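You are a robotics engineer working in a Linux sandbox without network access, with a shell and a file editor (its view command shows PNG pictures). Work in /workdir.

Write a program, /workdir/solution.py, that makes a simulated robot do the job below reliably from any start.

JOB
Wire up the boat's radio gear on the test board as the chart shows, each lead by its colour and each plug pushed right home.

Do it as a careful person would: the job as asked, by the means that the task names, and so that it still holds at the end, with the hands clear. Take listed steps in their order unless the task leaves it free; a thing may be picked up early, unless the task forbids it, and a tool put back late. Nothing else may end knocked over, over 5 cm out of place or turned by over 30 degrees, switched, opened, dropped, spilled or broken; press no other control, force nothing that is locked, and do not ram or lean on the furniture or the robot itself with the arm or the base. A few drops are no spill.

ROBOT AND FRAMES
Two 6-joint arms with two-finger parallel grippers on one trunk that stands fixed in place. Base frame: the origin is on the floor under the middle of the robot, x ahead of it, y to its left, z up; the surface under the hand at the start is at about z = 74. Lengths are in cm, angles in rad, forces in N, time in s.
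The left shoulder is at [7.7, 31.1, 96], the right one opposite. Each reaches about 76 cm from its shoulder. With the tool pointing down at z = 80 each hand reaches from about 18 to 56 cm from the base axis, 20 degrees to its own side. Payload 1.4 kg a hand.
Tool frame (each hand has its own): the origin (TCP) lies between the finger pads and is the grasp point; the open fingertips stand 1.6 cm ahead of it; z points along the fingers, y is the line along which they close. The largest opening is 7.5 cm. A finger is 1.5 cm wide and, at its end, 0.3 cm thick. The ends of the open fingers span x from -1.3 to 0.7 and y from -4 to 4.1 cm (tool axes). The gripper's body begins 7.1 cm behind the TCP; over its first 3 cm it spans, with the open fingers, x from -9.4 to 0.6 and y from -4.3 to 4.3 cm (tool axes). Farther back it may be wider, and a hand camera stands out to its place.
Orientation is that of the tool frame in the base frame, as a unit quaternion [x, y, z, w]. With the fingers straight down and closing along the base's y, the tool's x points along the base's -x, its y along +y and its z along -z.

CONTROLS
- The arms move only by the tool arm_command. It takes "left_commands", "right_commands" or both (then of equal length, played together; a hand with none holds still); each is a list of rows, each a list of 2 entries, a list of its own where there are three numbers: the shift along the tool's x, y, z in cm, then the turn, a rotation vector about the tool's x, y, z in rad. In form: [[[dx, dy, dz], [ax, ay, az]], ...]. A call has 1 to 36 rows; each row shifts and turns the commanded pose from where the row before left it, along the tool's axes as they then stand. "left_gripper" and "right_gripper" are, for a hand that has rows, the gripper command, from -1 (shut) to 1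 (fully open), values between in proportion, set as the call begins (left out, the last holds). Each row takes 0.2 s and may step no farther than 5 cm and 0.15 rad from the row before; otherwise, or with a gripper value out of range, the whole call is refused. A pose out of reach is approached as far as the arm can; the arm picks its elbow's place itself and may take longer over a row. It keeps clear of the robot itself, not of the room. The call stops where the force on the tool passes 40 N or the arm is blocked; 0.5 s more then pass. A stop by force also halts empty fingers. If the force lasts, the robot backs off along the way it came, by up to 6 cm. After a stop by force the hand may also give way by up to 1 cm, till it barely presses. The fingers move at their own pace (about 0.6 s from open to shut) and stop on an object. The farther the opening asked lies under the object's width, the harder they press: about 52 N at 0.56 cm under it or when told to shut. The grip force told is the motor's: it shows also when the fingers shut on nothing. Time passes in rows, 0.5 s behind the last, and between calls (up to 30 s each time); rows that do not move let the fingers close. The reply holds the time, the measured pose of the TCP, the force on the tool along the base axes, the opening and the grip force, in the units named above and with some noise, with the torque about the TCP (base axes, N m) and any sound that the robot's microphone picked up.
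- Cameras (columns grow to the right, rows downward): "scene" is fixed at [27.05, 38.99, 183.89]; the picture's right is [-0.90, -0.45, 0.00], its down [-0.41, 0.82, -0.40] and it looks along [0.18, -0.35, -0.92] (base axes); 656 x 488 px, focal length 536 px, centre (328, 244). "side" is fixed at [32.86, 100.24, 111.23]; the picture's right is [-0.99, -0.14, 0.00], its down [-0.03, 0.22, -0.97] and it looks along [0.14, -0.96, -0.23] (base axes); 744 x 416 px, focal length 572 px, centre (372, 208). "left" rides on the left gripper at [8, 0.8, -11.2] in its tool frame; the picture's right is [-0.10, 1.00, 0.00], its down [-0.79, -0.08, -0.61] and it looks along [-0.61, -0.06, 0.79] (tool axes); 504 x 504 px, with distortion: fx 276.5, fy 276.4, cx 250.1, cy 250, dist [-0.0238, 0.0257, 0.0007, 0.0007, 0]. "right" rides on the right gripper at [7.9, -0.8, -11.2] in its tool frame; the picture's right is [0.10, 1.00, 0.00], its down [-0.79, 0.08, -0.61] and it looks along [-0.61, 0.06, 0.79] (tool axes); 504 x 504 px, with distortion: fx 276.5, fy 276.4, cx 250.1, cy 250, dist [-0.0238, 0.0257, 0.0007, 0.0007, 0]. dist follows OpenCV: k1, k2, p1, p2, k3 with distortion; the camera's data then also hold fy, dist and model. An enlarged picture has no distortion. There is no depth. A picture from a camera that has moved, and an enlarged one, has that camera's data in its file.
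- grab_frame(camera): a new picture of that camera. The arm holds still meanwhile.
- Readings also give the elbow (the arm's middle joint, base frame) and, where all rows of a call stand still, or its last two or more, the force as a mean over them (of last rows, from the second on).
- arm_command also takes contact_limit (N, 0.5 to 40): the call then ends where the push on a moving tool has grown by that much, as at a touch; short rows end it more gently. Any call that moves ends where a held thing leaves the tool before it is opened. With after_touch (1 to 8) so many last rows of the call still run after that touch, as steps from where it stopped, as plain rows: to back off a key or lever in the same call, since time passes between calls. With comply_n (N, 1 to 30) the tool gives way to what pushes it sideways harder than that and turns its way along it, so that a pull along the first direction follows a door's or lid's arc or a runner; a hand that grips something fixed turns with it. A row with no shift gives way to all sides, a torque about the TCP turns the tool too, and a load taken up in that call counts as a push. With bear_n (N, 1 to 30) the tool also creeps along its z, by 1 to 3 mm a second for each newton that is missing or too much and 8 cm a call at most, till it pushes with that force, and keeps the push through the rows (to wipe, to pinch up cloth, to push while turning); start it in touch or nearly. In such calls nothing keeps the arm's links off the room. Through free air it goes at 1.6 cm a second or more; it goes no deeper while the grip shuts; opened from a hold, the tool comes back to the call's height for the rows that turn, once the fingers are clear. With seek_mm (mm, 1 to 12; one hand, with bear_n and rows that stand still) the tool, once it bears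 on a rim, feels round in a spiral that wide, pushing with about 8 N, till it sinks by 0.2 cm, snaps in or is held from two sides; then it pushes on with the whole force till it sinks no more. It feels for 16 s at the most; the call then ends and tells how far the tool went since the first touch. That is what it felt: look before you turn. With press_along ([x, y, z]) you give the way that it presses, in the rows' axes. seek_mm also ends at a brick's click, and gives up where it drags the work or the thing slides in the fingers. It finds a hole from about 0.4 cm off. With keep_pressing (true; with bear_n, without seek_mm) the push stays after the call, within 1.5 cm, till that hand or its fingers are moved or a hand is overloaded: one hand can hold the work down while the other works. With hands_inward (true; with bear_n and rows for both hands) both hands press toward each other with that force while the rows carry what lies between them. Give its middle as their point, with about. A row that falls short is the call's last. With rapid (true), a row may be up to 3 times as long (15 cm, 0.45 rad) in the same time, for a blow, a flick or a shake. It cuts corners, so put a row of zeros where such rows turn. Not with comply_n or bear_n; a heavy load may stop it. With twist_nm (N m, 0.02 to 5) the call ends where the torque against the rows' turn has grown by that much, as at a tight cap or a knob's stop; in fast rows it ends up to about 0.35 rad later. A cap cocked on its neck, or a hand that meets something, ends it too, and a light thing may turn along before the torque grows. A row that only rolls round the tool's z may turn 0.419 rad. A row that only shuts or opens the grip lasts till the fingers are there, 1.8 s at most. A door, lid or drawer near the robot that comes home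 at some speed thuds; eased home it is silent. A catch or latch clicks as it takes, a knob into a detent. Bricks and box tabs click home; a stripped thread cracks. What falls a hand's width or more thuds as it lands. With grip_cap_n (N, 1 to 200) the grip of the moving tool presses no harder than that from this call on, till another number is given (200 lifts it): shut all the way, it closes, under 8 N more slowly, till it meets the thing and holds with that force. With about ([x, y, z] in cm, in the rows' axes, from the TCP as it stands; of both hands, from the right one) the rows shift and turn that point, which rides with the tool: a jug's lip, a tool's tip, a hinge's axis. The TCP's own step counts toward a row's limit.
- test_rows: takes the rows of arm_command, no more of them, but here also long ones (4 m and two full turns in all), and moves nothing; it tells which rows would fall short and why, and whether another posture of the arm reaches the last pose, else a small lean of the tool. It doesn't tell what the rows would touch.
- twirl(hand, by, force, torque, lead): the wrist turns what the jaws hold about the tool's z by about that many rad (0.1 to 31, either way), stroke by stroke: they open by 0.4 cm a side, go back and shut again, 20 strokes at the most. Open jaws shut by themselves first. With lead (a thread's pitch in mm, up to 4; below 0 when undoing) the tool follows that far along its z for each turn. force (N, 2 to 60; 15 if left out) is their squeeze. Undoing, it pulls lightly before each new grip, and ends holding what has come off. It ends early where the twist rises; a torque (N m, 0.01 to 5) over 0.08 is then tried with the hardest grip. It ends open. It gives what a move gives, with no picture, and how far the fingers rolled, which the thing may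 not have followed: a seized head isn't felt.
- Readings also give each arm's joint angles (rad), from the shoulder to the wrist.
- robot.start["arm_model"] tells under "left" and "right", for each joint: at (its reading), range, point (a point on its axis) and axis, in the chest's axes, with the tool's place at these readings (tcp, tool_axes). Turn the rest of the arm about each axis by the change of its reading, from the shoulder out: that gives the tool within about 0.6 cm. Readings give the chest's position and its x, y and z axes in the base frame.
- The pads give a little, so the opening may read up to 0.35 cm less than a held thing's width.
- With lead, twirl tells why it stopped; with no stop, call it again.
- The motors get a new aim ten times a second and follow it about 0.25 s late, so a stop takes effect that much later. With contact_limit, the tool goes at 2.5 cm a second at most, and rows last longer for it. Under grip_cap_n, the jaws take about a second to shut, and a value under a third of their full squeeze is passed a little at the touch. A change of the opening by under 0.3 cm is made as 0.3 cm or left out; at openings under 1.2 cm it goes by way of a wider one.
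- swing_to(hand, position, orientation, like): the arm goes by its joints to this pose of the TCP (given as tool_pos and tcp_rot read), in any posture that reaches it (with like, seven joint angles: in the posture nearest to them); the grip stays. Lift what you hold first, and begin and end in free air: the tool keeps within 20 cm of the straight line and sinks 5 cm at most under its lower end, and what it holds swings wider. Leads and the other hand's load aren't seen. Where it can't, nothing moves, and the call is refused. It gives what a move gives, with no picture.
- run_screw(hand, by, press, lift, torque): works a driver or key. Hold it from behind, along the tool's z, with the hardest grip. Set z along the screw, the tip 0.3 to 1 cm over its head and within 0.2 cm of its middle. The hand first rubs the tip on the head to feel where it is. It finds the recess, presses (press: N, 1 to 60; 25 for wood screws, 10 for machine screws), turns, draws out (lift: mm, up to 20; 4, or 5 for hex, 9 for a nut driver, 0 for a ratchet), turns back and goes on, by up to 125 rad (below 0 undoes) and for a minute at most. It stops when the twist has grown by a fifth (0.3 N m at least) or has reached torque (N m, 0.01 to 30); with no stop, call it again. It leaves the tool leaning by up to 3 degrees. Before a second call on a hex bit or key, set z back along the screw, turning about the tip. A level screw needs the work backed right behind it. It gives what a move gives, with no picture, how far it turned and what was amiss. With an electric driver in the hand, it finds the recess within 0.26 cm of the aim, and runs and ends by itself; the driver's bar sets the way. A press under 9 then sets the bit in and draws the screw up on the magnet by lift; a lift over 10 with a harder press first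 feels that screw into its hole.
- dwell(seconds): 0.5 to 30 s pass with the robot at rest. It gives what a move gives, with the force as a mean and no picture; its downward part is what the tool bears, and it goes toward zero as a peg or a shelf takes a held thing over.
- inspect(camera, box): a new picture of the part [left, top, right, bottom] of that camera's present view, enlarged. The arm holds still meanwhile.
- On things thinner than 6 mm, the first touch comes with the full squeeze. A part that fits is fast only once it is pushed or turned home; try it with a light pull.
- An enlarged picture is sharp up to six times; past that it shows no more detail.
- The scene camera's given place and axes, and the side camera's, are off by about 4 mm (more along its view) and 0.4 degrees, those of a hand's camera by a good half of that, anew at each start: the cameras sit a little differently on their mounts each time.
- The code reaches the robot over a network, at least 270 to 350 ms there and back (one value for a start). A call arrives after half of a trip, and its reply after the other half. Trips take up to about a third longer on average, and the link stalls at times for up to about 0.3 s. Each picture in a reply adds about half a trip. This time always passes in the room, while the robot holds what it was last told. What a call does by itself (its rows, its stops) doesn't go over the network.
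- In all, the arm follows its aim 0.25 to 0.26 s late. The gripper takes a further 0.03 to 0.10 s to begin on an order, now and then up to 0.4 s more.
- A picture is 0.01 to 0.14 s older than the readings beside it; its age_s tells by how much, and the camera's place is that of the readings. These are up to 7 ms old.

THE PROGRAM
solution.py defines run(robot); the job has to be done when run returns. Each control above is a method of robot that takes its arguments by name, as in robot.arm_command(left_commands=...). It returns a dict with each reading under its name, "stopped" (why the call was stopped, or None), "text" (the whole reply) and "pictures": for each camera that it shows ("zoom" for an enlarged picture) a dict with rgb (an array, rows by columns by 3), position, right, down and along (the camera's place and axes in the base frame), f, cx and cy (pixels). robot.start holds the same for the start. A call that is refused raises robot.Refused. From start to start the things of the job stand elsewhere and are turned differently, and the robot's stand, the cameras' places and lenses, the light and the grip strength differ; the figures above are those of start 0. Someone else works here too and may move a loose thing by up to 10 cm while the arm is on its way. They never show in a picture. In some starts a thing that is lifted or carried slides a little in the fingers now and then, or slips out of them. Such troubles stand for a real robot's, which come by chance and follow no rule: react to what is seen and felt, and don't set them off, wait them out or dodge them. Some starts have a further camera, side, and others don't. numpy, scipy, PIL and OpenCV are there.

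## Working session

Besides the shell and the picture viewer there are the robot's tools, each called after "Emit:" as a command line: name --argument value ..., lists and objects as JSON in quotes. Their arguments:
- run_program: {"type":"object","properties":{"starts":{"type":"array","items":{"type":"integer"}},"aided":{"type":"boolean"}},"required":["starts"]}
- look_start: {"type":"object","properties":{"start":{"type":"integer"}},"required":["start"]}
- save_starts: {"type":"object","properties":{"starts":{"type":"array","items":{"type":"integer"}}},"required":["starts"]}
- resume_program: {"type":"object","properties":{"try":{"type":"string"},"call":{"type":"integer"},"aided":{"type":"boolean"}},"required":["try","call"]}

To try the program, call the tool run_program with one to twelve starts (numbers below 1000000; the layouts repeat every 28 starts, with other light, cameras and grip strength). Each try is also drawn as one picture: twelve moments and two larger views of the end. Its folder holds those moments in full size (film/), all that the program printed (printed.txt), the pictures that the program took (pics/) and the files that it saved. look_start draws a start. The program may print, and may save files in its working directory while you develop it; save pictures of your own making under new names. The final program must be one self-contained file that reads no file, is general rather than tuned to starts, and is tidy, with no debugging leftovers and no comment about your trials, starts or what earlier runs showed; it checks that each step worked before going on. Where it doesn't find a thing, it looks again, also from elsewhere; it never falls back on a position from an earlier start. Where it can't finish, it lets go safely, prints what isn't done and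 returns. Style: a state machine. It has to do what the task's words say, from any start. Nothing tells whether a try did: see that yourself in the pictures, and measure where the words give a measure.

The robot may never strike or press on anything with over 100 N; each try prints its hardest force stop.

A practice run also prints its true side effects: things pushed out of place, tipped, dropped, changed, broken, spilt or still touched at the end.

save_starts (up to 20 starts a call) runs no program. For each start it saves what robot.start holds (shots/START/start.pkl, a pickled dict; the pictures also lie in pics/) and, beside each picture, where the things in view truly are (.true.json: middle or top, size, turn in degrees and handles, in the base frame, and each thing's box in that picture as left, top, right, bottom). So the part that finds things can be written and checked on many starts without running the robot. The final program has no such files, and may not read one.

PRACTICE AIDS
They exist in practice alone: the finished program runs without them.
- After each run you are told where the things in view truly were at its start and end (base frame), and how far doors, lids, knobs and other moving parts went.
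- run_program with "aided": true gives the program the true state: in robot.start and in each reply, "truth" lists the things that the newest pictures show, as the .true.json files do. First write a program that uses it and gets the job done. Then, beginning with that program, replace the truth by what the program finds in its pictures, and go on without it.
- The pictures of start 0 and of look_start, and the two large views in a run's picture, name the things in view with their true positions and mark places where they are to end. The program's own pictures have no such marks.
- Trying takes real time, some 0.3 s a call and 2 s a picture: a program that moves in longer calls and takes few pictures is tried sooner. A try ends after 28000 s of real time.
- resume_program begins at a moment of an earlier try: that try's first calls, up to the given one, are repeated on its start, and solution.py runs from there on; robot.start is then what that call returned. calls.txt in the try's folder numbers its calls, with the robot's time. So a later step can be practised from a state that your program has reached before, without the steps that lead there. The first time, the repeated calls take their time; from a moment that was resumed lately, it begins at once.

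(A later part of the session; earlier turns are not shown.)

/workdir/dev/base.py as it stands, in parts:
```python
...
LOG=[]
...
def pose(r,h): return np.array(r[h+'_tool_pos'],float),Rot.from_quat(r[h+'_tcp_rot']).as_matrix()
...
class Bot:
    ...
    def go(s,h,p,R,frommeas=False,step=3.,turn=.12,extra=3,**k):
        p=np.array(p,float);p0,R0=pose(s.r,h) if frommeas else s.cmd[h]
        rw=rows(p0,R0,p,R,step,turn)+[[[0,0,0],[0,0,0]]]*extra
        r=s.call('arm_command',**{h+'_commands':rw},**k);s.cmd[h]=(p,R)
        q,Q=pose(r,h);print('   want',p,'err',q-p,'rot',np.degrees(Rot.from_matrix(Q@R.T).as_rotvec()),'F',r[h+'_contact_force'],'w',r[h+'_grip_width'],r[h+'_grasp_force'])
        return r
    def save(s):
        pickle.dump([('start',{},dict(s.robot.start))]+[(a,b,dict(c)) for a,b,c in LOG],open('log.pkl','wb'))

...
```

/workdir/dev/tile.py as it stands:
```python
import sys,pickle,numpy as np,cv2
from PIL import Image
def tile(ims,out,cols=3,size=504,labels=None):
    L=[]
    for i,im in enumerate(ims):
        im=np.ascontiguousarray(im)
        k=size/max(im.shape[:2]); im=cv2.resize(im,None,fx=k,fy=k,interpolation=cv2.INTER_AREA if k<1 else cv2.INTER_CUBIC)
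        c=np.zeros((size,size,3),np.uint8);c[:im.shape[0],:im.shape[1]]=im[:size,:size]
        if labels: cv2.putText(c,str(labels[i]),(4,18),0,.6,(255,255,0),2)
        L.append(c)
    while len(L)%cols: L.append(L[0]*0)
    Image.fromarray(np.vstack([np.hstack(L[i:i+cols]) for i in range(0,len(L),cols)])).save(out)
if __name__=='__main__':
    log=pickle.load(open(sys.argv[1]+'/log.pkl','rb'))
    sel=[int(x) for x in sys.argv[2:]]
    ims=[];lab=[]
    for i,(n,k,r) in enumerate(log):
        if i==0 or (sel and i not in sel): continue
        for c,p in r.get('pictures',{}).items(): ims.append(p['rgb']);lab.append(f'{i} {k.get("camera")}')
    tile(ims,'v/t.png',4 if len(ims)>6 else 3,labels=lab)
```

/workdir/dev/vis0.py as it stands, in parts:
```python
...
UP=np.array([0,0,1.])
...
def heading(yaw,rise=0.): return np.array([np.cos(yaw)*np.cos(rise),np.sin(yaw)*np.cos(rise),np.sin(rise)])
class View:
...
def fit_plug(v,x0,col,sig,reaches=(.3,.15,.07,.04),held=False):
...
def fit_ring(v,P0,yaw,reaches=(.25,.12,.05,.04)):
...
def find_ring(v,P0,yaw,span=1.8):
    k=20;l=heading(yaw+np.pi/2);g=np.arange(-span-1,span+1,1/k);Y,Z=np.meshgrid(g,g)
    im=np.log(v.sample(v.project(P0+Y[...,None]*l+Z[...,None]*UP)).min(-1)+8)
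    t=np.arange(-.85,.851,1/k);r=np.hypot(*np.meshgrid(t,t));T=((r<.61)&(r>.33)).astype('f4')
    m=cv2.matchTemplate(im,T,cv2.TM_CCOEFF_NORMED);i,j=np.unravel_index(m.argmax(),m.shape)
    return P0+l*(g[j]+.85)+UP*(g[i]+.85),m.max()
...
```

View /workdir/v/t.png

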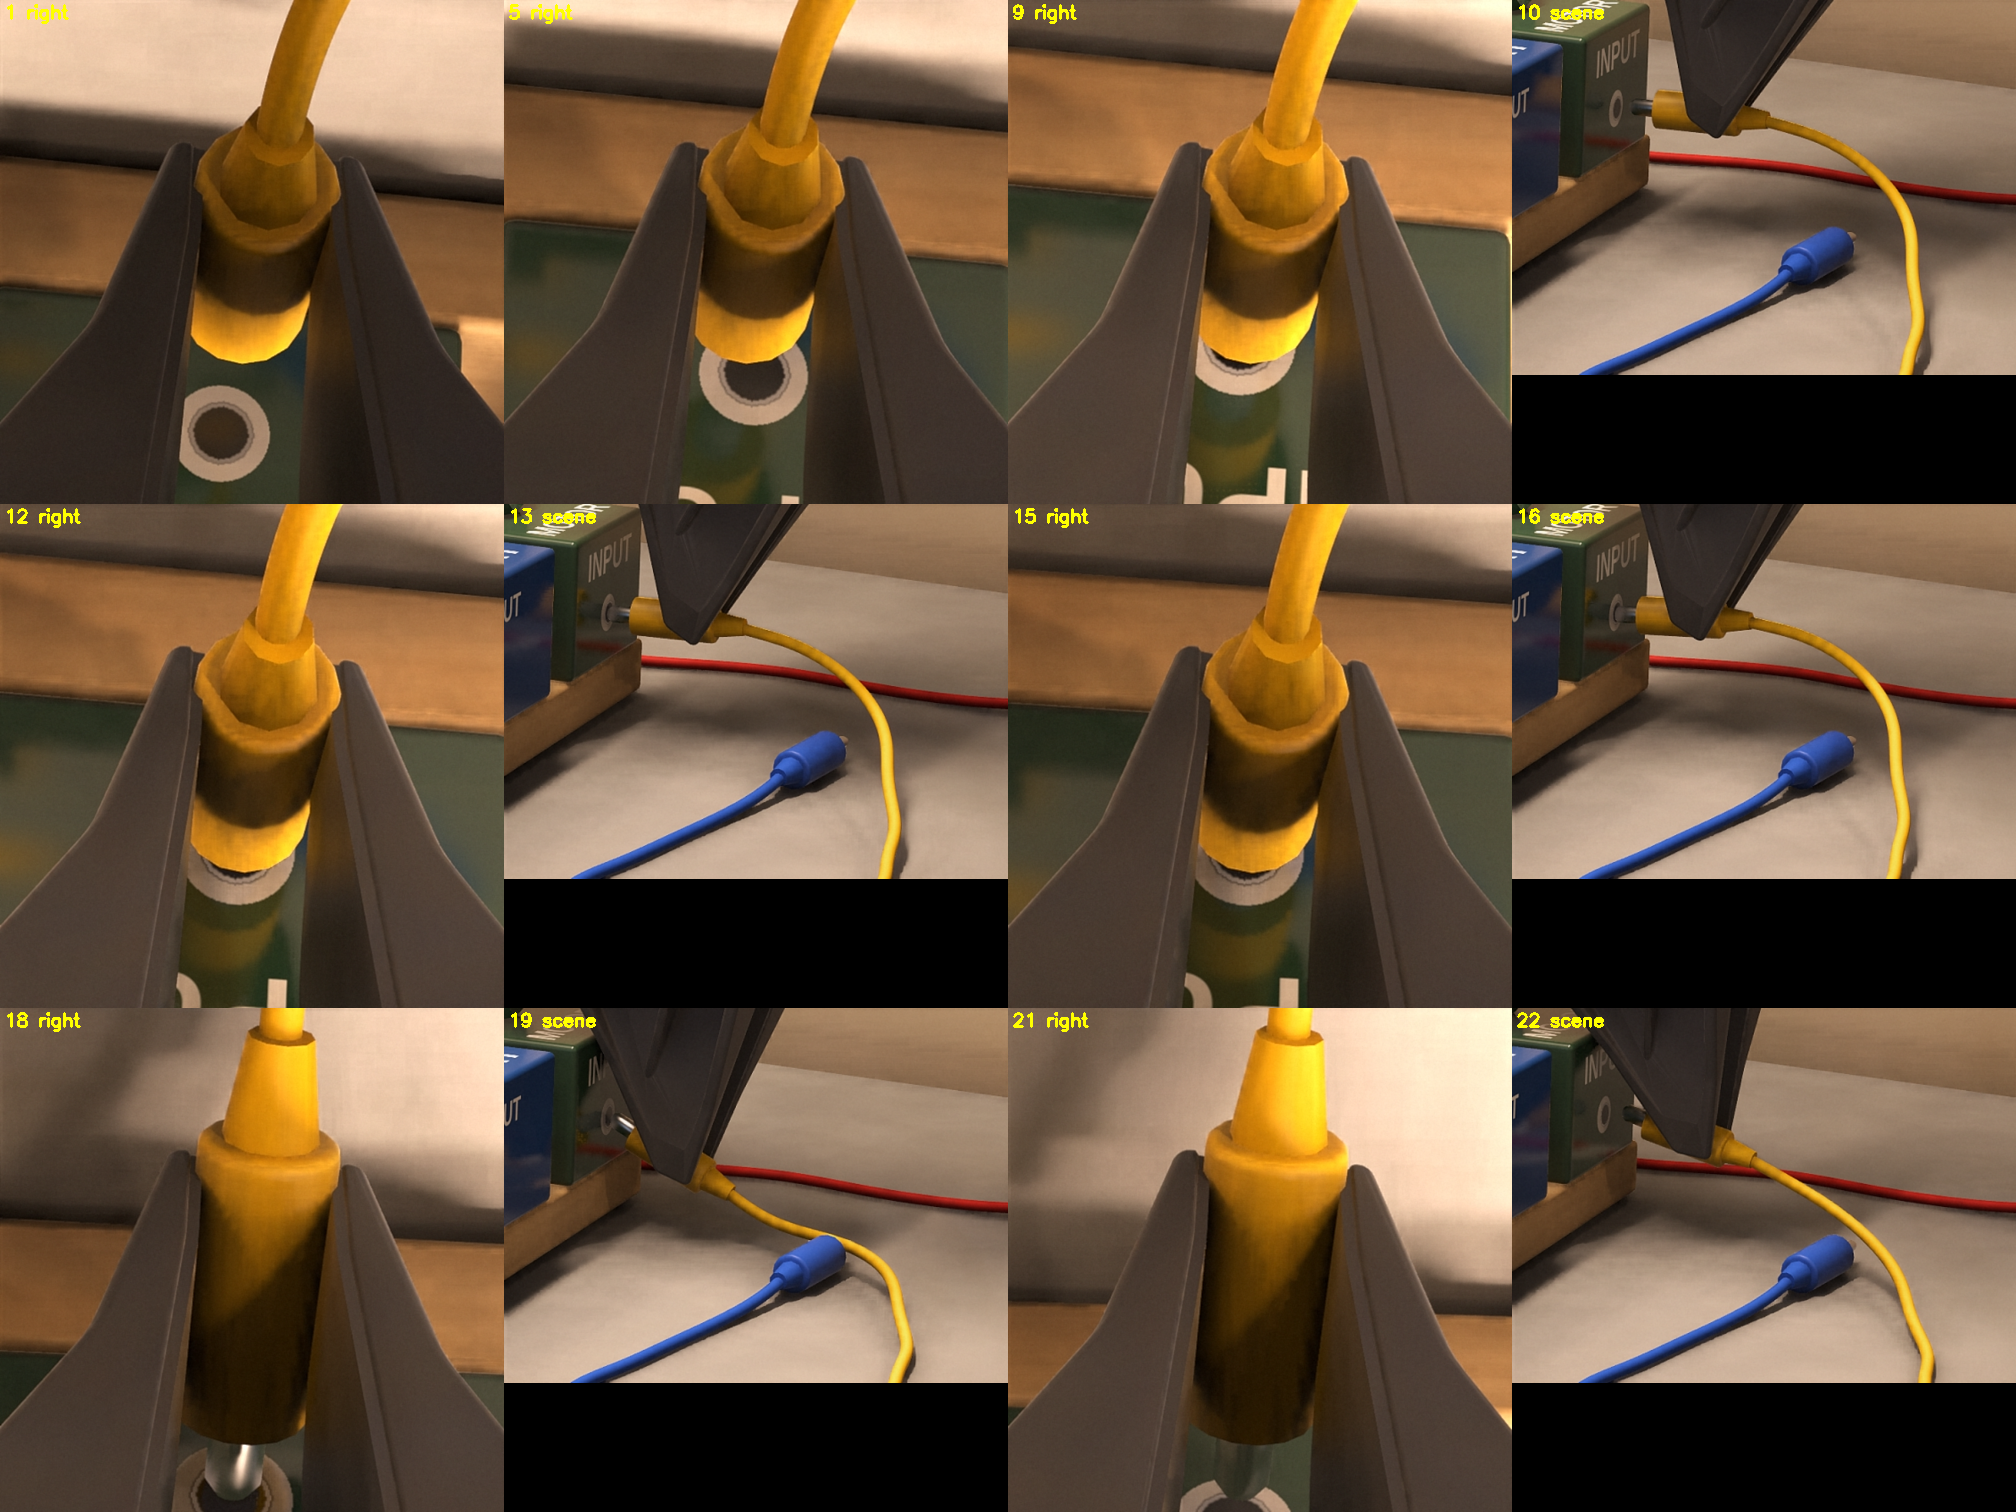

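```bash
cd /workdir
cat > dev/arm0.py <<'EOF'
LO=np.array([-2.583,-1.536,0.035,-1.536,0.035,-2.059]);HI=np.array([3.019,2.059,3.054,1.536,3.107,2.059])
KP=np.array([80,80,80,10,10,10.])*100
def ik(h,p,R):
    s=1 if h=='left' else -1
    W=p-4.4*R[:,0]-16.63*R[:,2]-[6,30*s,96]
    b=np.arctan2(W[1],W[0]);er=np.array([np.cos(b),np.sin(b),0]);el=np.array([-er[1],er[0],0])
    z=R[:,2];lat=z@el;u=(z-lat*el)/np.sqrt(1-lat**2)
    J=W-7.4*u;r=J@er-2;hh=J[2];d=np.hypot(r,hh);L1,L2=26.4,25.224
    c=(d*d-L1*L1-L2*L2)/(2*L1*L2)
    if abs(c)>1: return None
    e=np.arccos(c);q2=np.arctan2(r,hh)-np.arctan2(L2*np.sin(e),L1+L2*c);q3=e+np.arctan2(6,24.5)
    q4=np.arctan2(u@er,u[2])%(2*np.pi)-q2-q3
    x0=np.cross(el,u)
    q6=np.arctan2(np.cross(x0,R[:,0])@z,x0@R[:,0])
    return np.array([-s*b,q2,q3,q4,np.arccos(-s*lat),-s*q6])
def fk(h,q):
    s=1 if h=='left' else -1
    b=-s*q[0];er=np.array([np.cos(b),np.sin(b),0]);el=np.array([-er[1],er[0],0])
    lk=lambda a:np.sin(a)*er+np.array([0,0,np.cos(a)])
    u=lk(q[1]+q[2]+q[3]);W=np.array([6,30*s,96])+2*er+26.4*lk(q[1])+25.224*lk(q[1]+q[2]-np.arctan2(6,24.5))+7.4*u
    z=np.sin(q[4])*u-s*np.cos(q[4])*el;x0=np.cross(el,u);x=np.cos(q[5])*x0-s*np.sin(q[5])*np.cross(z,x0)
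    return W+4.4*x+16.63*z,np.stack([x,np.cross(z,x),z],1)
def jac(h,q,pt):
    f=lambda q:(lambda p,R:p+R@pt)(*fk(h,q))
    return np.stack([(f(q+1e-5*e)-f(q))/1e-5 for e in np.eye(6)],1)
def joints(r,h): return np.array(r[h+'_joint angles'])[[0,1,3,4,5,6]]
EOF
cat > dev/ins2.py <<'EOF'
def run(robot):
    b=Bot(robot);h='right'
    p,R=pose(b.r,h);b.go(h,p+[-2,0,1],R)
    q0=ik(h,*b.cmd[h]);print(joints(b.r,h),ik(h,*pose(b.r,h)),fk(h,q0)[0]-b.cmd[h][0])
    import io,contextlib
    sg=np.array([1,1,-1,1,1,1])*np.array([.5,1,1,1,1,1])
    seq=list(np.arange(0,.05,.006))+list(np.arange(.048,-.05,-.006))+list(np.arange(-.048,.03,.006))+[.03,.03,-.03,.03,-.03,0,.0]
    for a in seq:
        with contextlib.redirect_stdout(io.StringIO()): b.go(h,*fk(h,q0+a*sg),extra=2,step=5,turn=.15)
        print('%.3f'%a,(joints(b.r,h)-q0)/sg,b.r[h+'_contact_force'],b.r['time_s'])
    b.save()
EOF
cat dev/base.py dev/arm0.py dev/ins2.py > solution.py
```

```text
(no output)
```

Emit:
resume_program --try "006_start23" --call 25

```text
start 23: the program ran to its end; ended at 111 s after 47 calls; force stops 0; side effects: rg yellow b is still touched; picture: runs/010_start23/film.png
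truly, at the start (base frame, cm): green lead middle [54.6, 15.6, 74.2]; green plug middle [36.3, 16.3, 74.6], turned 88.0 degrees; green plug middle [72.9, 14.9, 74.6], turned -92.0 degrees; blue lead middle [42.2, -17.3, 74.2]; blue plug middle [43.0, 1.0, 74.6], turned -2.0 degrees; blue plug middle [41.4, -35.6, 74.6], turned 178.0 degrees; yellow lead middle [36.4, -20.2, 74.2]; yellow plug middle [38.0, 0.4, 74.6], turned -4.0 degrees; yellow plug middle [34.9, -40.7, 74.6], turned 176.0 degrees; red lead middle [52.9, -44.6, 74.2]; red plug middle [34.9, -46.5, 74.6], turned 96.0 degrees; red plug middle [70.9, -42.9, 74.6], turned -84.0 degrees; radio test board middle [52.9, -14.7, 80.2], turned -86.0 degrees; scrap tray middle [38.5, 26.0, 75.4], turned -90.0 degrees
truly, at the end (base frame, cm): green lead middle [54.6, 15.6, 74.2]; green plug middle [36.3, 16.3, 74.6], turned 88.0 degrees; green plug middle [72.9, 14.9, 74.6], turned -92.0 degrees; blue lead middle [42.2, -17.3, 74.2]; blue plug middle [43.0, 1.0, 74.6], turned -2.0 degrees; blue plug middle [41.4, -35.6, 74.6], turned 178.0 degrees; yellow lead middle [34.2, -23.8, 74.9]; yellow plug middle [37.3, -4.0, 74.6], turned -7.0 degrees; yellow plug middle [41.0, -38.1, 77.4], turned -84.0 degrees; red lead middle [52.9, -44.6, 74.2]; red plug middle [34.9, -46.5, 74.6], turned 96.0 degrees; red plug middle [70.9, -42.9, 74.6], turned -84.0 degrees; radio test board middle [52.9, -14.7, 80.2], turned -86.0 degrees; motor clamp middle [36.8, 42.0, 74.5], turned -95.0 degrees; new motor middle [39.4, 54.2, 75.1], turned -86.0 degrees; thumb nut middle [42.3, 42.0, 74.8], turned 0.0 degrees
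.6] 61.0
0.030 [0.006 0.055 0.016 0.01  0.001 0.015] [-0.2, -1.1, -0.4] 62.5
0.024 [-0.     0.054  0.016  0.01  -0.001  0.015] [0.3, 0.0, 0.6] 64.0
0.018 [-0.     0.054  0.016  0.01  -0.001  0.013] [0.7, 0.4, -0.5] 65.4
0.012 [-0.     0.054  0.016  0.01  -0.001  0.008] [2.3, 0.7, 1.1] 66.9
0.006 [-0.01   0.054  0.011  0.008 -0.002  0.003] [3.4, 0.4, -2.0] 68.4
0.000 [-0.014  0.052 -0.001 -0.    -0.006  0.001] [2.1, -0.2, -2.2] 69.8
-0.006 [-0.018  0.05  -0.001 -0.    -0.013 -0.011] [1.9, 0.6, -0.9] 71.3
-0.012 [-0.022  0.041 -0.012 -0.013 -0.018 -0.015] [2.4, -0.2, -1.9] 72.8
-0.018 [-0.032  0.036 -0.014 -0.013 -0.023 -0.02 ] [2.4, -0.9, -1.7] 74.2
-0.024 [-0.036  0.031 -0.017 -0.014 -0.029 -0.025] [2.8, 0.1, -2.0] 75.7
-0.030 [-0.05   0.024 -0.028 -0.028 -0.041 -0.038] [2.5, -0.6, -1.7] 77.2
-0.036 [-0.056  0.017 -0.031 -0.028 -0.044 -0.041] [2.8, -0.2, -1.7] 78.7
-0.042 [-0.056  0.01  -0.04  -0.037 -0.048 -0.045] [2.2, -0.1, -1.3] 80.1
-0.048 [-0.064  0.005 -0.045 -0.041 -0.053 -0.05 ] [3.1, 0.0, -1.1] 81.6
-0.048 [-0.066  0.003 -0.047 -0.041 -0.055 -0.05 ] [2.7, -0.5, -1.5] 83.1
-0.042 [-0.066  0.003 -0.047 -0.046 -0.055 -0.05 ] [2.1, 0.3, -1.5] 84.5
-0.036 [-0.064  0.003 -0.047 -0.046 -0.053 -0.05 ] [1.2, -0.2, -1.1] 86.0
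-0.030 [-0.064  0.005 -0.047 -0.046 -0.053 -0.048] [-0.5, 0.1, -1.0] 87.5
-0.024 [-0.056  0.005 -0.047 -0.046 -0.053 -0.048] [-0.1, 0.5, -0.5] 89.0
-0.018 [-0.052  0.005 -0.045 -0.046 -0.053 -0.046] [-1.4, 0.7, -1.1] 90.5
-0.012 [-0.052  0.005 -0.043 -0.046 -0.051 -0.046] [-1.9, -0.4, -0.7] 91.9
-0.006 [-0.05   0.005 -0.031 -0.042 -0.051 -0.038] [-2.3, 0.7, 0.6] 93.4
-0.000 [-0.038  0.006 -0.028 -0.032 -0.046 -0.031] [-2.1, 0.6, 0.8] 94.9
0.006 [-0.032  0.01  -0.022 -0.03  -0.039 -0.029] [-2.0, 0.3, 1.3] 96.4
0.012 [-0.024  0.017 -0.017 -0.023 -0.034 -0.024] [-2.2, 0.0, 0.4] 97.8
0.018 [-0.014  0.02  -0.012 -0.02  -0.025 -0.01 ] [-1.6, 0.2, 0.6] 99.3
0.024 [-0.014  0.027 -0.008 -0.016 -0.023 -0.008] [-2.7, 0.1, 0.0] 100.8
0.030 [-0.01   0.031 -0.    -0.009 -0.02  -0.004] [-2.4, -0.6, 0.9] 102.2
0.030 [-0.01   0.033 -0.    -0.009 -0.02  -0.004] [-2.5, 0.1, -0.2] 103.7
-0.030 [-0.042  0.02  -0.034 -0.03  -0.036 -0.031] [2.3, -0.2, -2.0] 105.2
0.030 [-0.008  0.029 -0.    -0.007 -0.018 -0.001] [-3.3, -0.8, 0.2] 106.7
-0.030 [-0.036  0.019 -0.031 -0.028 -0.034 -0.031] [2.2, -0.4, -2.4] 108.2
0.000 [-0.024  0.02  -0.026 -0.028 -0.03  -0.029] [-1.7, -0.4, -0.9] 109.6
0.000 [-0.024  0.022 -0.026 -0.028 -0.03  -0.029] [-1.5, -0.3, -0.2] 111.1
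```

```bash
cd /workdir; cat runs/010_start23/printed.txt | cut -c1-200
```

```text
## 1 arm_command {'right_commands': 4} real 1.8 t 43.5 pics [] stopped None
   want [ 40.53 -38.29  79.41] err [-0.58  0.01 -1.63] rot [ 0.544  1.942 -0.052] F [1.8, 0.5, -2.2] w 1.07 49.5
[-0.298  0.353  2.398 -0.155  1.365 -0.312] [-0.298  0.353  2.396 -0.153  1.367 -0.312] [0. 0. 0.]
0.000 [-0.01   0.054 -0.003 -0.021 -0.004 -0.004] [2.5, -1.6, -1.8] 44.9
0.006 [-0.01   0.054 -0.003 -0.021 -0.002 -0.003] [2.2, -1.6, -1.8] 46.4
0.012 [-0.008  0.054 -0.003 -0.021 -0.002 -0.003] [0.5, 0.2, -1.9] 47.9
0.018 [-0.008  0.054 -0.003 -0.021 -0.002 -0.003] [0.1, -0.3, -1.1] 49.3
0.024 [-0.004  0.054 -0.001 -0.011 -0.002 -0.003] [-1.2, 0.3, -1.5] 50.8
0.030 [-0.     0.054 -0.001 -0.011 -0.001 -0.001] [-0.8, 0.4, -1.3] 52.3
0.036 [ 0.004  0.054  0.007  0.001 -0.001  0.008] [-2.8, -0.2, -0.6] 53.7
0.042 [ 0.004  0.055  0.009  0.001 -0.001  0.008] [0.1, 0.0, -0.1] 55.2
0.048 [0.01  0.055 0.014 0.007 0.003 0.015] [-1.4, -0.5, 0.2] 56.6
0.048 [0.01  0.055 0.016 0.008 0.003 0.015] [-2.3, -0.2, 1.0] 58.1
0.042 [0.01  0.055 0.016 0.01  0.003 0.015] [-0.9, 0.1, 0.1] 59.6
0.036 [0.01  0.055 0.016 0.01  0.003 0.015] [-1.3, 0.9, 0.6] 61.0
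0.030 [0.006 0.055 0.016 0.01  0.001 0.015] [-0.2, -1.1, -0.4] 62.5
0.024 [-0.     0.054  0.016  0.01  -0.001  0.015] [0.3, 0.0, 0.6] 64.0
0.018 [-0.     0.054  0.016  0.01  -0.001  0.013] [0.7, 0.4, -0.5] 65.4
0.012 [-0.     0.054  0.016  0.01  -0.001  0.008] [2.3, 0.7, 1.1] 66.9
0.006 [-0.01   0.054  0.011  0.008 -0.002  0.003] [3.4, 0.4, -2.0] 68.4
0.000 [-0.014  0.052 -0.001 -0.    -0.006  0.001] [2.1, -0.2, -2.2] 69.8
-0.006 [-0.018  0.05  -0.001 -0.    -0.013 -0.011] [1.9, 0.6, -0.9] 71.3
-0.012 [-0.022  0.041 -0.012 -0.013 -0.018 -0.015] [2.4, -0.2, -1.9] 72.8
-0.018 [-0.032  0.036 -0.014 -0.013 -0.023 -0.02 ] [2.4, -0.9, -1.7] 74.2
-0.024 [-0.036  0.031 -0.017 -0.014 -0.029 -0.025] [2.8, 0.1, -2.0] 75.7
-0.030 [-0.05   0.024 -0.028 -0.028 -0.041 -0.038] [2.5, -0.6, -1.7] 77.2
-0.036 [-0.056  0.017 -0.031 -0.028 -0.044 -0.041] [2.8, -0.2, -1.7] 78.7
-0.042 [-0.056  0.01  -0.04  -0.037 -0.048 -0.045] [2.2, -0.1, -1.3] 80.1
-0.048 [-0.064  0.005 -0.045 -0.041 -0.053 -0.05 ] [3.1, 0.0, -1.1] 81.6
-0.048 [-0.066  0.003 -0.047 -0.041 -0.055 -0.05 ] [2.7, -0.5, -1.5] 83.1
-0.042 [-0.066  0.003 -0.047 -0.046 -0.055 -0.05 ] [2.1, 0.3, -1.5] 84.5
-0.036 [-0.064  0.003 -0.047 -0.046 -0.053 -0.05 ] [1.2, -0.2, -1.1] 86.0
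-0.030 [-0.064  0.005 -0.047 -0.046 -0.053 -0.048] [-0.5, 0.1, -1.0] 87.5
-0.024 [-0.056  0.005 -0.047 -0.046 -0.053 -0.048] [-0.1, 0.5, -0.5] 89.0
-0.018 [-0.052  0.005 -0.045 -0.046 -0.053 -0.046] [-1.4, 0.7, -1.1] 90.5
-0.012 [-0.052  0.005 -0.043 -0.046 -0.051 -0.046] [-1.9, -0.4, -0.7] 91.9
-0.006 [-0.05   0.005 -0.031 -0.042 -0.051 -0.038] [-2.3, 0.7, 0.6] 93.4
-0.000 [-0.038  0.006 -0.028 -0.032 -0.046 -0.031] [-2.1, 0.6, 0.8] 94.9
0.006 [-0.032  0.01  -0.022 -0.03  -0.039 -0.029] [-2.0, 0.3, 1.3] 96.4
0.012 [-0.024  0.017 -0.017 -0.023 -0.034 -0.024] [-2.2, 0.0, 0.4] 97.8
0.018 [-0.014  0.02  -0.012 -0.02  -0.025 -0.01 ] [-1.6, 0.2, 0.6] 99.3
0.024 [-0.014  0.027 -0.008 -0.016 -0.023 -0.008] [-2.7, 0.1, 0.0] 100.8
0.030 [-0.01   0.031 -0.    -0.009 -0.02  -0.004] [-2.4, -0.6, 0.9] 102.2
0.030 [-0.01   0.033 -0.    -0.009 -0.02  -0.004] [-2.5, 0.1, -0.2] 103.7
-0.030 [-0.042  0.02  -0.034 -0.03  -0.036 -0.031] [2.3, -0.2, -2.0] 105.2
0.030 [-0.008  0.029 -0.    -0.007 -0.018 -0.001] [-3.3, -0.8, 0.2] 106.7
-0.030 [-0.036  0.019 -0.031 -0.028 -0.034 -0.031] [2.2, -0.4, -2.4] 108.2
0.000 [-0.024  0.02  -0.026 -0.028 -0.03  -0.029] [-1.7, -0.4, -0.9] 109.6
0.000 [-0.024  0.022 -0.026 -0.028 -0.03  -0.029] [-1.5, -0.3, -0.2] 111.1
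```

```bash
cd /workdir; cat > dev/ins3.py <<'EOF'
import io,contextlib
def quiet(f,*a,**k):
    with contextlib.redirect_stdout(io.StringIO()): return f(*a,**k)
def run(robot):
    b=Bot(robot);D=np.radians;h='right';a=D(4);n=heading(a);l=heading(a+np.pi/2);B=np.stack([n,l,UP])
    hold=np.array([-1.33,0,2.28]);dh=np.array([-np.cos(D(35)),0,np.sin(D(35))])
    S=np.array([49.05,-37.75,77.46])
    def look():
        nonlocal S
        r=quiet(b.call,'inspect',camera=h,box=[208,186,292,270]);v=View(r['pictures']['zoom']);p,R=pose(b.r,h);d=R@dh
        x,good,q,ok=fit_plug(v,np.r_[p+R@hold,np.arctan2(d[1],d[0]),np.arcsin(d[2])],'yellow',np.array([.5,.5,.5,.2,.1]),held=True)
        P,sc=find_ring(v,S,a,.8);s,g2,q2,ok2=fit_ring(v,P,a)
        if g2.sum()>44: S=s
        d=heading(x[3],x[4]);tip=x[:3]+d*1.0
        print(len(LOG),'  plug in tool',R.T@(x[:3]-p),np.degrees(x[3:]),good.sum(),'ring',s,round(sc,2),g2.sum(),'tip-ring',B@(tip-S))
        if len(LOG)<3: print(r.get('truth'))
        return R.T@(tip-p),R.T@d
    def scene():
        r=quiet(b.call,'inspect',camera='scene',box=[435,255,485,290]);print(len(LOG),[t for t in r.get('truth',[]) if 'yellow plug' in str(t)])
    tip,d=look();p,R=pose(b.r,h)
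    R=Rot.align_vectors([n],[R@d])[0].as_matrix()@R
    def where(): p,Q=pose(b.r,h);return B@(p+Q@tip-S)
    off=np.zeros(6)
    def goq(q,**k): return quiet(b.go,h,*fk(h,q),**k)
    def goal(e): return ik(h,S+np.array(e)@B-R@tip,R)
    for i in range(3):
        goq(goal([-3,0,.2])+off,step=1,extra=0);goq(goal([-1.4,0,.2])+off,step=.4,extra=2);off+=goal([-1.4,0,.2])-ik(h,*pose(b.r,h));print('pass',where(),off)
    tip,d=look();scene()
    for g in(-.8,-.3,.1):
        goq(goal([g,0,.2])+off,step=.2,extra=2);print(g,where(),b.r[h+'_contact_force']);scene()
    look()
    for f in(2,4,6,8,10,12,14,16,18,20):
        q=goal([where()[0]+.1,0,.2]);goq(q+off+jac(h,q,tip).T@(n*f)/KP,step=.3,extra=2);r=b.r
        print(f,where(),r[h+'_contact_force'],r[h+'_ft_torque'],np.degrees(Rot.from_matrix(pose(r,h)[1]@R.T).as_rotvec()),r['text'].split('time_s')[0],r['text'].split('chest axes')[1].split('\n')[1:-1])
        if f%4==0: scene()
    look()
    b.save()
EOF
cat dev/base.py dev/vis0.py dev/arm0.py dev/ins3.py > solution.py
```

```text
(no output)
```

Emit:
resume_program --try "006_start23" --call 25 --aided true

```text
start 23: the program ran to its end; ended at 98 s after 32 calls; force stops 0; side effects: rg yellow b is still touched; rg yellow lead is still touched; picture: runs/011_start23/film.png
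truly, at the start (base frame, cm): green lead middle [54.6, 15.6, 74.2]; green plug middle [36.3, 16.3, 74.6], turned 88.0 degrees; green plug middle [72.9, 14.9, 74.6], turned -92.0 degrees; blue lead middle [42.2, -17.3, 74.2]; blue plug middle [43.0, 1.0, 74.6], turned -2.0 degrees; blue plug middle [41.4, -35.6, 74.6], turned 178.0 degrees; yellow lead middle [36.4, -20.2, 74.2]; yellow plug middle [38.0, 0.4, 74.6], turned -4.0 degrees; yellow plug middle [34.9, -40.7, 74.6], turned 176.0 degrees; red lead middle [52.9, -44.6, 74.2]; red plug middle [34.9, -46.5, 74.6], turned 96.0 degrees; red plug middle [70.9, -42.9, 74.6], turned -84.0 degrees; radio test board middle [52.9, -14.7, 80.2], turned -86.0 degrees; scrap tray middle [38.5, 26.0, 75.4], turned -90.0 degrees
truly, at the end (base frame, cm): green lead middle [54.6, 15.6, 74.2]; green plug middle [36.3, 16.3, 74.6], turned 88.0 degrees; green plug middle [72.9, 14.9, 74.6], turned -92.0 degrees; blue lead middle [43.2, -17.7, 74.2]; blue plug middle [43.0, 0.6, 74.6], turned 3.0 degrees; blue plug middle [41.3, -35.8, 74.6], turned 175.0 degrees; yellow lead middle [58.7, -30.0, 84.3]; yellow plug middle [44.2, -19.4, 75.1], turned 55.0 degrees; yellow plug middle [71.4, -36.3, 90.4], turned -75.0 degrees; red lead middle [52.9, -44.6, 74.2]; red plug middle [34.9, -46.5, 74.6], turned 96.0 degrees; wiring chart middle [83.8, -15.7, 87.3], turned -104.0 degrees; motor clamp middle [36.8, 42.0, 74.5], turned -95.0 degrees; radio test board middle [58.5, -14.5, 80.2], turned -74.0 degrees; new motor middle [39.4, 54.2, 75.1], turned -86.0 degrees; thumb nut middle [42.3, 42.0, 74.8], turned 0.0 degrees
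326  0.03   2.275] [ 3.34  -0.328] 27 ring [ 51.511 -37.055  76.991] 0.27 8 tip-ring [ 0.04  -0.022  0.274]
2 [ 0.158 -0.035  0.315] [-4.4, 1.0, -0.7] [0.01, -0.01, 0.04] [-0.015 -0.088 -0.495]  []
4 [0.233 0.07  0.239] [-4.1, -1.1, -0.5] [-0.02, 0.1, 0.06] [ 0.06   0.026 -0.353]  []
19 [{'name': 'yellow plug', 'centre': [37.3, -4.0, 74.6], 'size': [1.2, 1.2, 4.6], 'yaw': -6.0, 'tilt': 90, 'foot_top_z': [73.9, 75.3]}, {'name': 'yellow plug', 'centre': [47.1, -37.8, 77.8], 'size': [1.2, 1.2, 4.6], 'yaw': -86.0, 'tilt': 87, 'foot_top_z': [77.1, 78.6]}]
6 [0.428 0.055 0.273] [-6.5, -0.3, -1.6] [0.01, 0.14, 0.02] [ 0.131 -0.225 -0.571]  []
8 [0.566 0.09  0.316] [-7.8, -0.9, -1.8] [0.05, 0.14, -0.01] [ 0.249 -0.441 -0.542]  []
22 [{'name': 'yellow plug', 'centre': [37.3, -4.0, 74.6], 'size': [1.2, 1.2, 4.6], 'yaw': -7.0, 'tilt': 90, 'foot_top_z': [73.9, 75.3]}, {'name': 'yellow plug', 'centre': [47.3, -37.8, 77.8], 'size': [1.2, 1.2, 4.6], 'yaw': -86.0, 'tilt': 87, 'foot_top_z': [77.1, 78.6]}]
10 [0.77  0.1   0.333] [-11.4, 0.2, -1.9] [0.01, 0.14, 0.01] [ 0.284 -0.55  -0.652]  []
12 [0.922 0.074 0.361] [-13.1, 0.2, -0.9] [-0.02, 0.17, 0.03] [ 0.319 -0.691 -0.76 ]  []
25 [{'name': 'yellow plug', 'centre': [37.3, -4.0, 74.6], 'size': [1.2, 1.2, 4.6], 'yaw': -7.0, 'tilt': 90, 'foot_top_z': [73.9, 75.3]}, {'name': 'yellow plug', 'centre': [47.5, -37.7, 77.8], 'size': [1.2, 1.2, 4.6], 'yaw': -86.0, 'tilt': 87, 'foot_top_z': [77.0, 78.6]}]
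14 [ 3.608 -0.247  0.98 ] [-3.7, -0.9, -12.2] [-0.03, 0.4, -0.01] [-0.58  -5.655 -0.326]  []
16 [ 7.885 -0.534  2.477] [-4.9, -1.8, -10.5] [0.01, 0.25, 0.02] [-1.177 -9.808  0.203]  []
28 [{'name': 'yellow plug', 'centre': [37.3, -5.6, 74.6], 'size': [1.2, 1.2, 4.6], 'yaw': 8.0, 'tilt': 90, 'foot_top_z': [74.0, 75.3]}, {'name': 'yellow plug', 'centre': [54.5, -38.0, 78.8], 'size': [1.2, 1.2, 4.6], 'yaw': -84.0, 'tilt': 69, 'foot_top_z': [77.4, 80.3]}]
18 [13.505 -0.671  5.821] [-14.2, -1.8, 0.2] [-0.04, 0.25, 0.09] [ -1.031 -14.596  -0.129]  []
20 [25.409  0.34  15.993] [-5.2, 1.3, -0.4] [-0.05, -0.05, -0.01] [ -1.918 -35.15    2.195]  []
31 [{'name': 'yellow plug', 'centre': [44.2, -19.4, 75.1], 'size': [1.2, 1.2, 4.6], 'yaw': 55.0, 'tilt': 74, 'foot_top_z': [73.8, 76.3]}, {'name': 'yellow plug', 'centre': [71.4, -36.3, 90.4], 'size': [1.2, 1.2, 4.6], 'yaw': -75.0, 'tilt': 7, 'foot_top_z': [88.1, 92.8]}]
32   plug in tool [-1.104  0.203  2.423] [11.182 31.044] 6 ring [ 49.177 -38.528  76.486] 0.0 0 tip-ring [25.479  0.576 15.674]
```

```bash
cd /workdir; cat runs/011_start23/printed.txt | cut -c1-420;python dev/tile.py runs/011_start23
```

```text
1   plug in tool [-1.331  0.036  2.272] [4.274 3.566] 28 ring [ 49.027 -37.736  77.474] 0.88 57 tip-ring [-3.128 -0.057 -0.097]
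[{'name': 'green lead', 'centre': [54.6, 15.6, 74.2], 'corners': [[70.6, 15.0, 74.6], [38.6, 16.2, 74.6], [38.6, 16.2, 74.6], [70.6, 15.0, 74.6]], 'top_z': 74.6}, {'name': 'green plug', 'centre': [36.3, 16.3, 74.6], 'size': [1.2, 1.2, 5.0], 'yaw': 88.0, 'tilt': 90, 'foot_top_z': [74.0, 75.3]}, {'name': 'green plug', 'centre': [72.9, 14.9, 74.6], 'size': [1.2, 1.2, 5.0], 'yaw': -92.0, 'tilt': 90, 'foot_top_z': [74.0, 
pass [-1.725  0.135 -0.042] [ 0.014  0.004 -0.032  0.038  0.033  0.018]
pass [-1.42   0.218  0.143] [ 0.013  0.003 -0.032  0.037  0.043  0.029]
pass [-1.401  0.03   0.196] [ 0.013  0.002 -0.029  0.032  0.044  0.031]
8   plug in tool [-1.315  0.001  2.284] [ 3.708 -0.283] 28 ring [ 49.111 -37.58   77.436] 0.67 51 tip-ring [-1.502 -0.163  0.212]
9 [{'name': 'yellow plug', 'centre': [37.3, -4.0, 74.6], 'size': [1.2, 1.2, 4.6], 'yaw': -6.0, 'tilt': 90, 'foot_top_z': [73.9, 75.3]}, {'name': 'yellow plug', 'centre': [45.5, -38.1, 77.9], 'size': [1.2, 1.2, 4.6], 'yaw': -85.0, 'tilt': 88, 'foot_top_z': [77.2, 78.6]}]
-0.8 [-0.878 -0.063  0.255] [-2.9, 0.7, 1.8]
11 [{'name': 'yellow plug', 'centre': [37.3, -4.0, 74.6], 'size': [1.2, 1.2, 4.6], 'yaw': -6.0, 'tilt': 90, 'foot_top_z': [73.9, 75.3]}, {'name': 'yellow plug', 'centre': [46.1, -37.9, 77.9], 'size': [1.2, 1.2, 4.6], 'yaw': -86.0, 'tilt': 89, 'foot_top_z': [77.2, 78.6]}]
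-0.3 [-0.322 -0.056  0.323] [-3.1, 0.5, 0.7]
13 [{'name': 'yellow plug', 'centre': [37.3, -4.0, 74.6], 'size': [1.2, 1.2, 4.6], 'yaw': -6.0, 'tilt': 90, 'foot_top_z': [73.9, 75.3]}, {'name': 'yellow plug', 'centre': [46.7, -37.9, 78.0], 'size': [1.2, 1.2, 4.6], 'yaw': -86.0, 'tilt': 89, 'foot_top_z': [77.3, 78.7]}]
0.1 [ 0.036 -0.051  0.265] [-2.2, 0.8, 0.4]
15 [{'name': 'yellow plug', 'centre': [37.3, -4.0, 74.6], 'size': [1.2, 1.2, 4.6], 'yaw': -6.0, 'tilt': 90, 'foot_top_z': [73.9, 75.3]}, {'name': 'yellow plug', 'centre': [47.0, -37.9, 77.9], 'size': [1.2, 1.2, 4.6], 'yaw': -86.0, 'tilt': 89, 'foot_top_z': [77.2, 78.6]}]
16   plug in tool [-1.326  0.03   2.275] [ 3.34  -0.328] 27 ring [ 51.511 -37.055  76.991] 0.27 8 tip-ring [ 0.04  -0.022  0.274]
2 [ 0.158 -0.035  0.315] [-4.4, 1.0, -0.7] [0.01, -0.01, 0.04] [-0.015 -0.088 -0.495]  []
4 [0.233 0.07  0.239] [-4.1, -1.1, -0.5] [-0.02, 0.1, 0.06] [ 0.06   0.026 -0.353]  []
19 [{'name': 'yellow plug', 'centre': [37.3, -4.0, 74.6], 'size': [1.2, 1.2, 4.6], 'yaw': -6.0, 'tilt': 90, 'foot_top_z': [73.9, 75.3]}, {'name': 'yellow plug', 'centre': [47.1, -37.8, 77.8], 'size': [1.2, 1.2, 4.6], 'yaw': -86.0, 'tilt': 87, 'foot_top_z': [77.1, 78.6]}]
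6 [0.428 0.055 0.273] [-6.5, -0.3, -1.6] [0.01, 0.14, 0.02] [ 0.131 -0.225 -0.571]  []
8 [0.566 0.09  0.316] [-7.8, -0.9, -1.8] [0.05, 0.14, -0.01] [ 0.249 -0.441 -0.542]  []
22 [{'name': 'yellow plug', 'centre': [37.3, -4.0, 74.6], 'size': [1.2, 1.2, 4.6], 'yaw': -7.0, 'tilt': 90, 'foot_top_z': [73.9, 75.3]}, {'name': 'yellow plug', 'centre': [47.3, -37.8, 77.8], 'size': [1.2, 1.2, 4.6], 'yaw': -86.0, 'tilt': 87, 'foot_top_z': [77.1, 78.6]}]
10 [0.77  0.1   0.333] [-11.4, 0.2, -1.9] [0.01, 0.14, 0.01] [ 0.284 -0.55  -0.652]  []
12 [0.922 0.074 0.361] [-13.1, 0.2, -0.9] [-0.02, 0.17, 0.03] [ 0.319 -0.691 -0.76 ]  []
25 [{'name': 'yellow plug', 'centre': [37.3, -4.0, 74.6], 'size': [1.2, 1.2, 4.6], 'yaw': -7.0, 'tilt': 90, 'foot_top_z': [73.9, 75.3]}, {'name': 'yellow plug', 'centre': [47.5, -37.7, 77.8], 'size': [1.2, 1.2, 4.6], 'yaw': -86.0, 'tilt': 87, 'foot_top_z': [77.0, 78.6]}]
14 [ 3.608 -0.247  0.98 ] [-3.7, -0.9, -12.2] [-0.03, 0.4, -0.01] [-0.58  -5.655 -0.326]  []
16 [ 7.885 -0.534  2.477] [-4.9, -1.8, -10.5] [0.01, 0.25, 0.02] [-1.177 -9.808  0.203]  []
28 [{'name': 'yellow plug', 'centre': [37.3, -5.6, 74.6], 'size': [1.2, 1.2, 4.6], 'yaw': 8.0, 'tilt': 90, 'foot_top_z': [74.0, 75.3]}, {'name': 'yellow plug', 'centre': [54.5, -38.0, 78.8], 'size': [1.2, 1.2, 4.6], 'yaw': -84.0, 'tilt': 69, 'foot_top_z': [77.4, 80.3]}]
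18 [13.505 -0.671  5.821] [-14.2, -1.8, 0.2] [-0.04, 0.25, 0.09] [ -1.031 -14.596  -0.129]  []
20 [25.409  0.34  15.993] [-5.2, 1.3, -0.4] [-0.05, -0.05, -0.01] [ -1.918 -35.15    2.195]  []
31 [{'name': 'yellow plug', 'centre': [44.2, -19.4, 75.1], 'size': [1.2, 1.2, 4.6], 'yaw': 55.0, 'tilt': 74, 'foot_top_z': [73.8, 76.3]}, {'name': 'yellow plug', 'centre': [71.4, -36.3, 90.4], 'size': [1.2, 1.2, 4.6], 'yaw': -75.0, 'tilt': 7, 'foot_top_z': [88.1, 92.8]}]
32   plug in tool [-1.104  0.203  2.423] [11.182 31.044] 6 ring [ 49.177 -38.528  76.486] 0.0 0 tip-ring [25.479  0.576 15.674]
```

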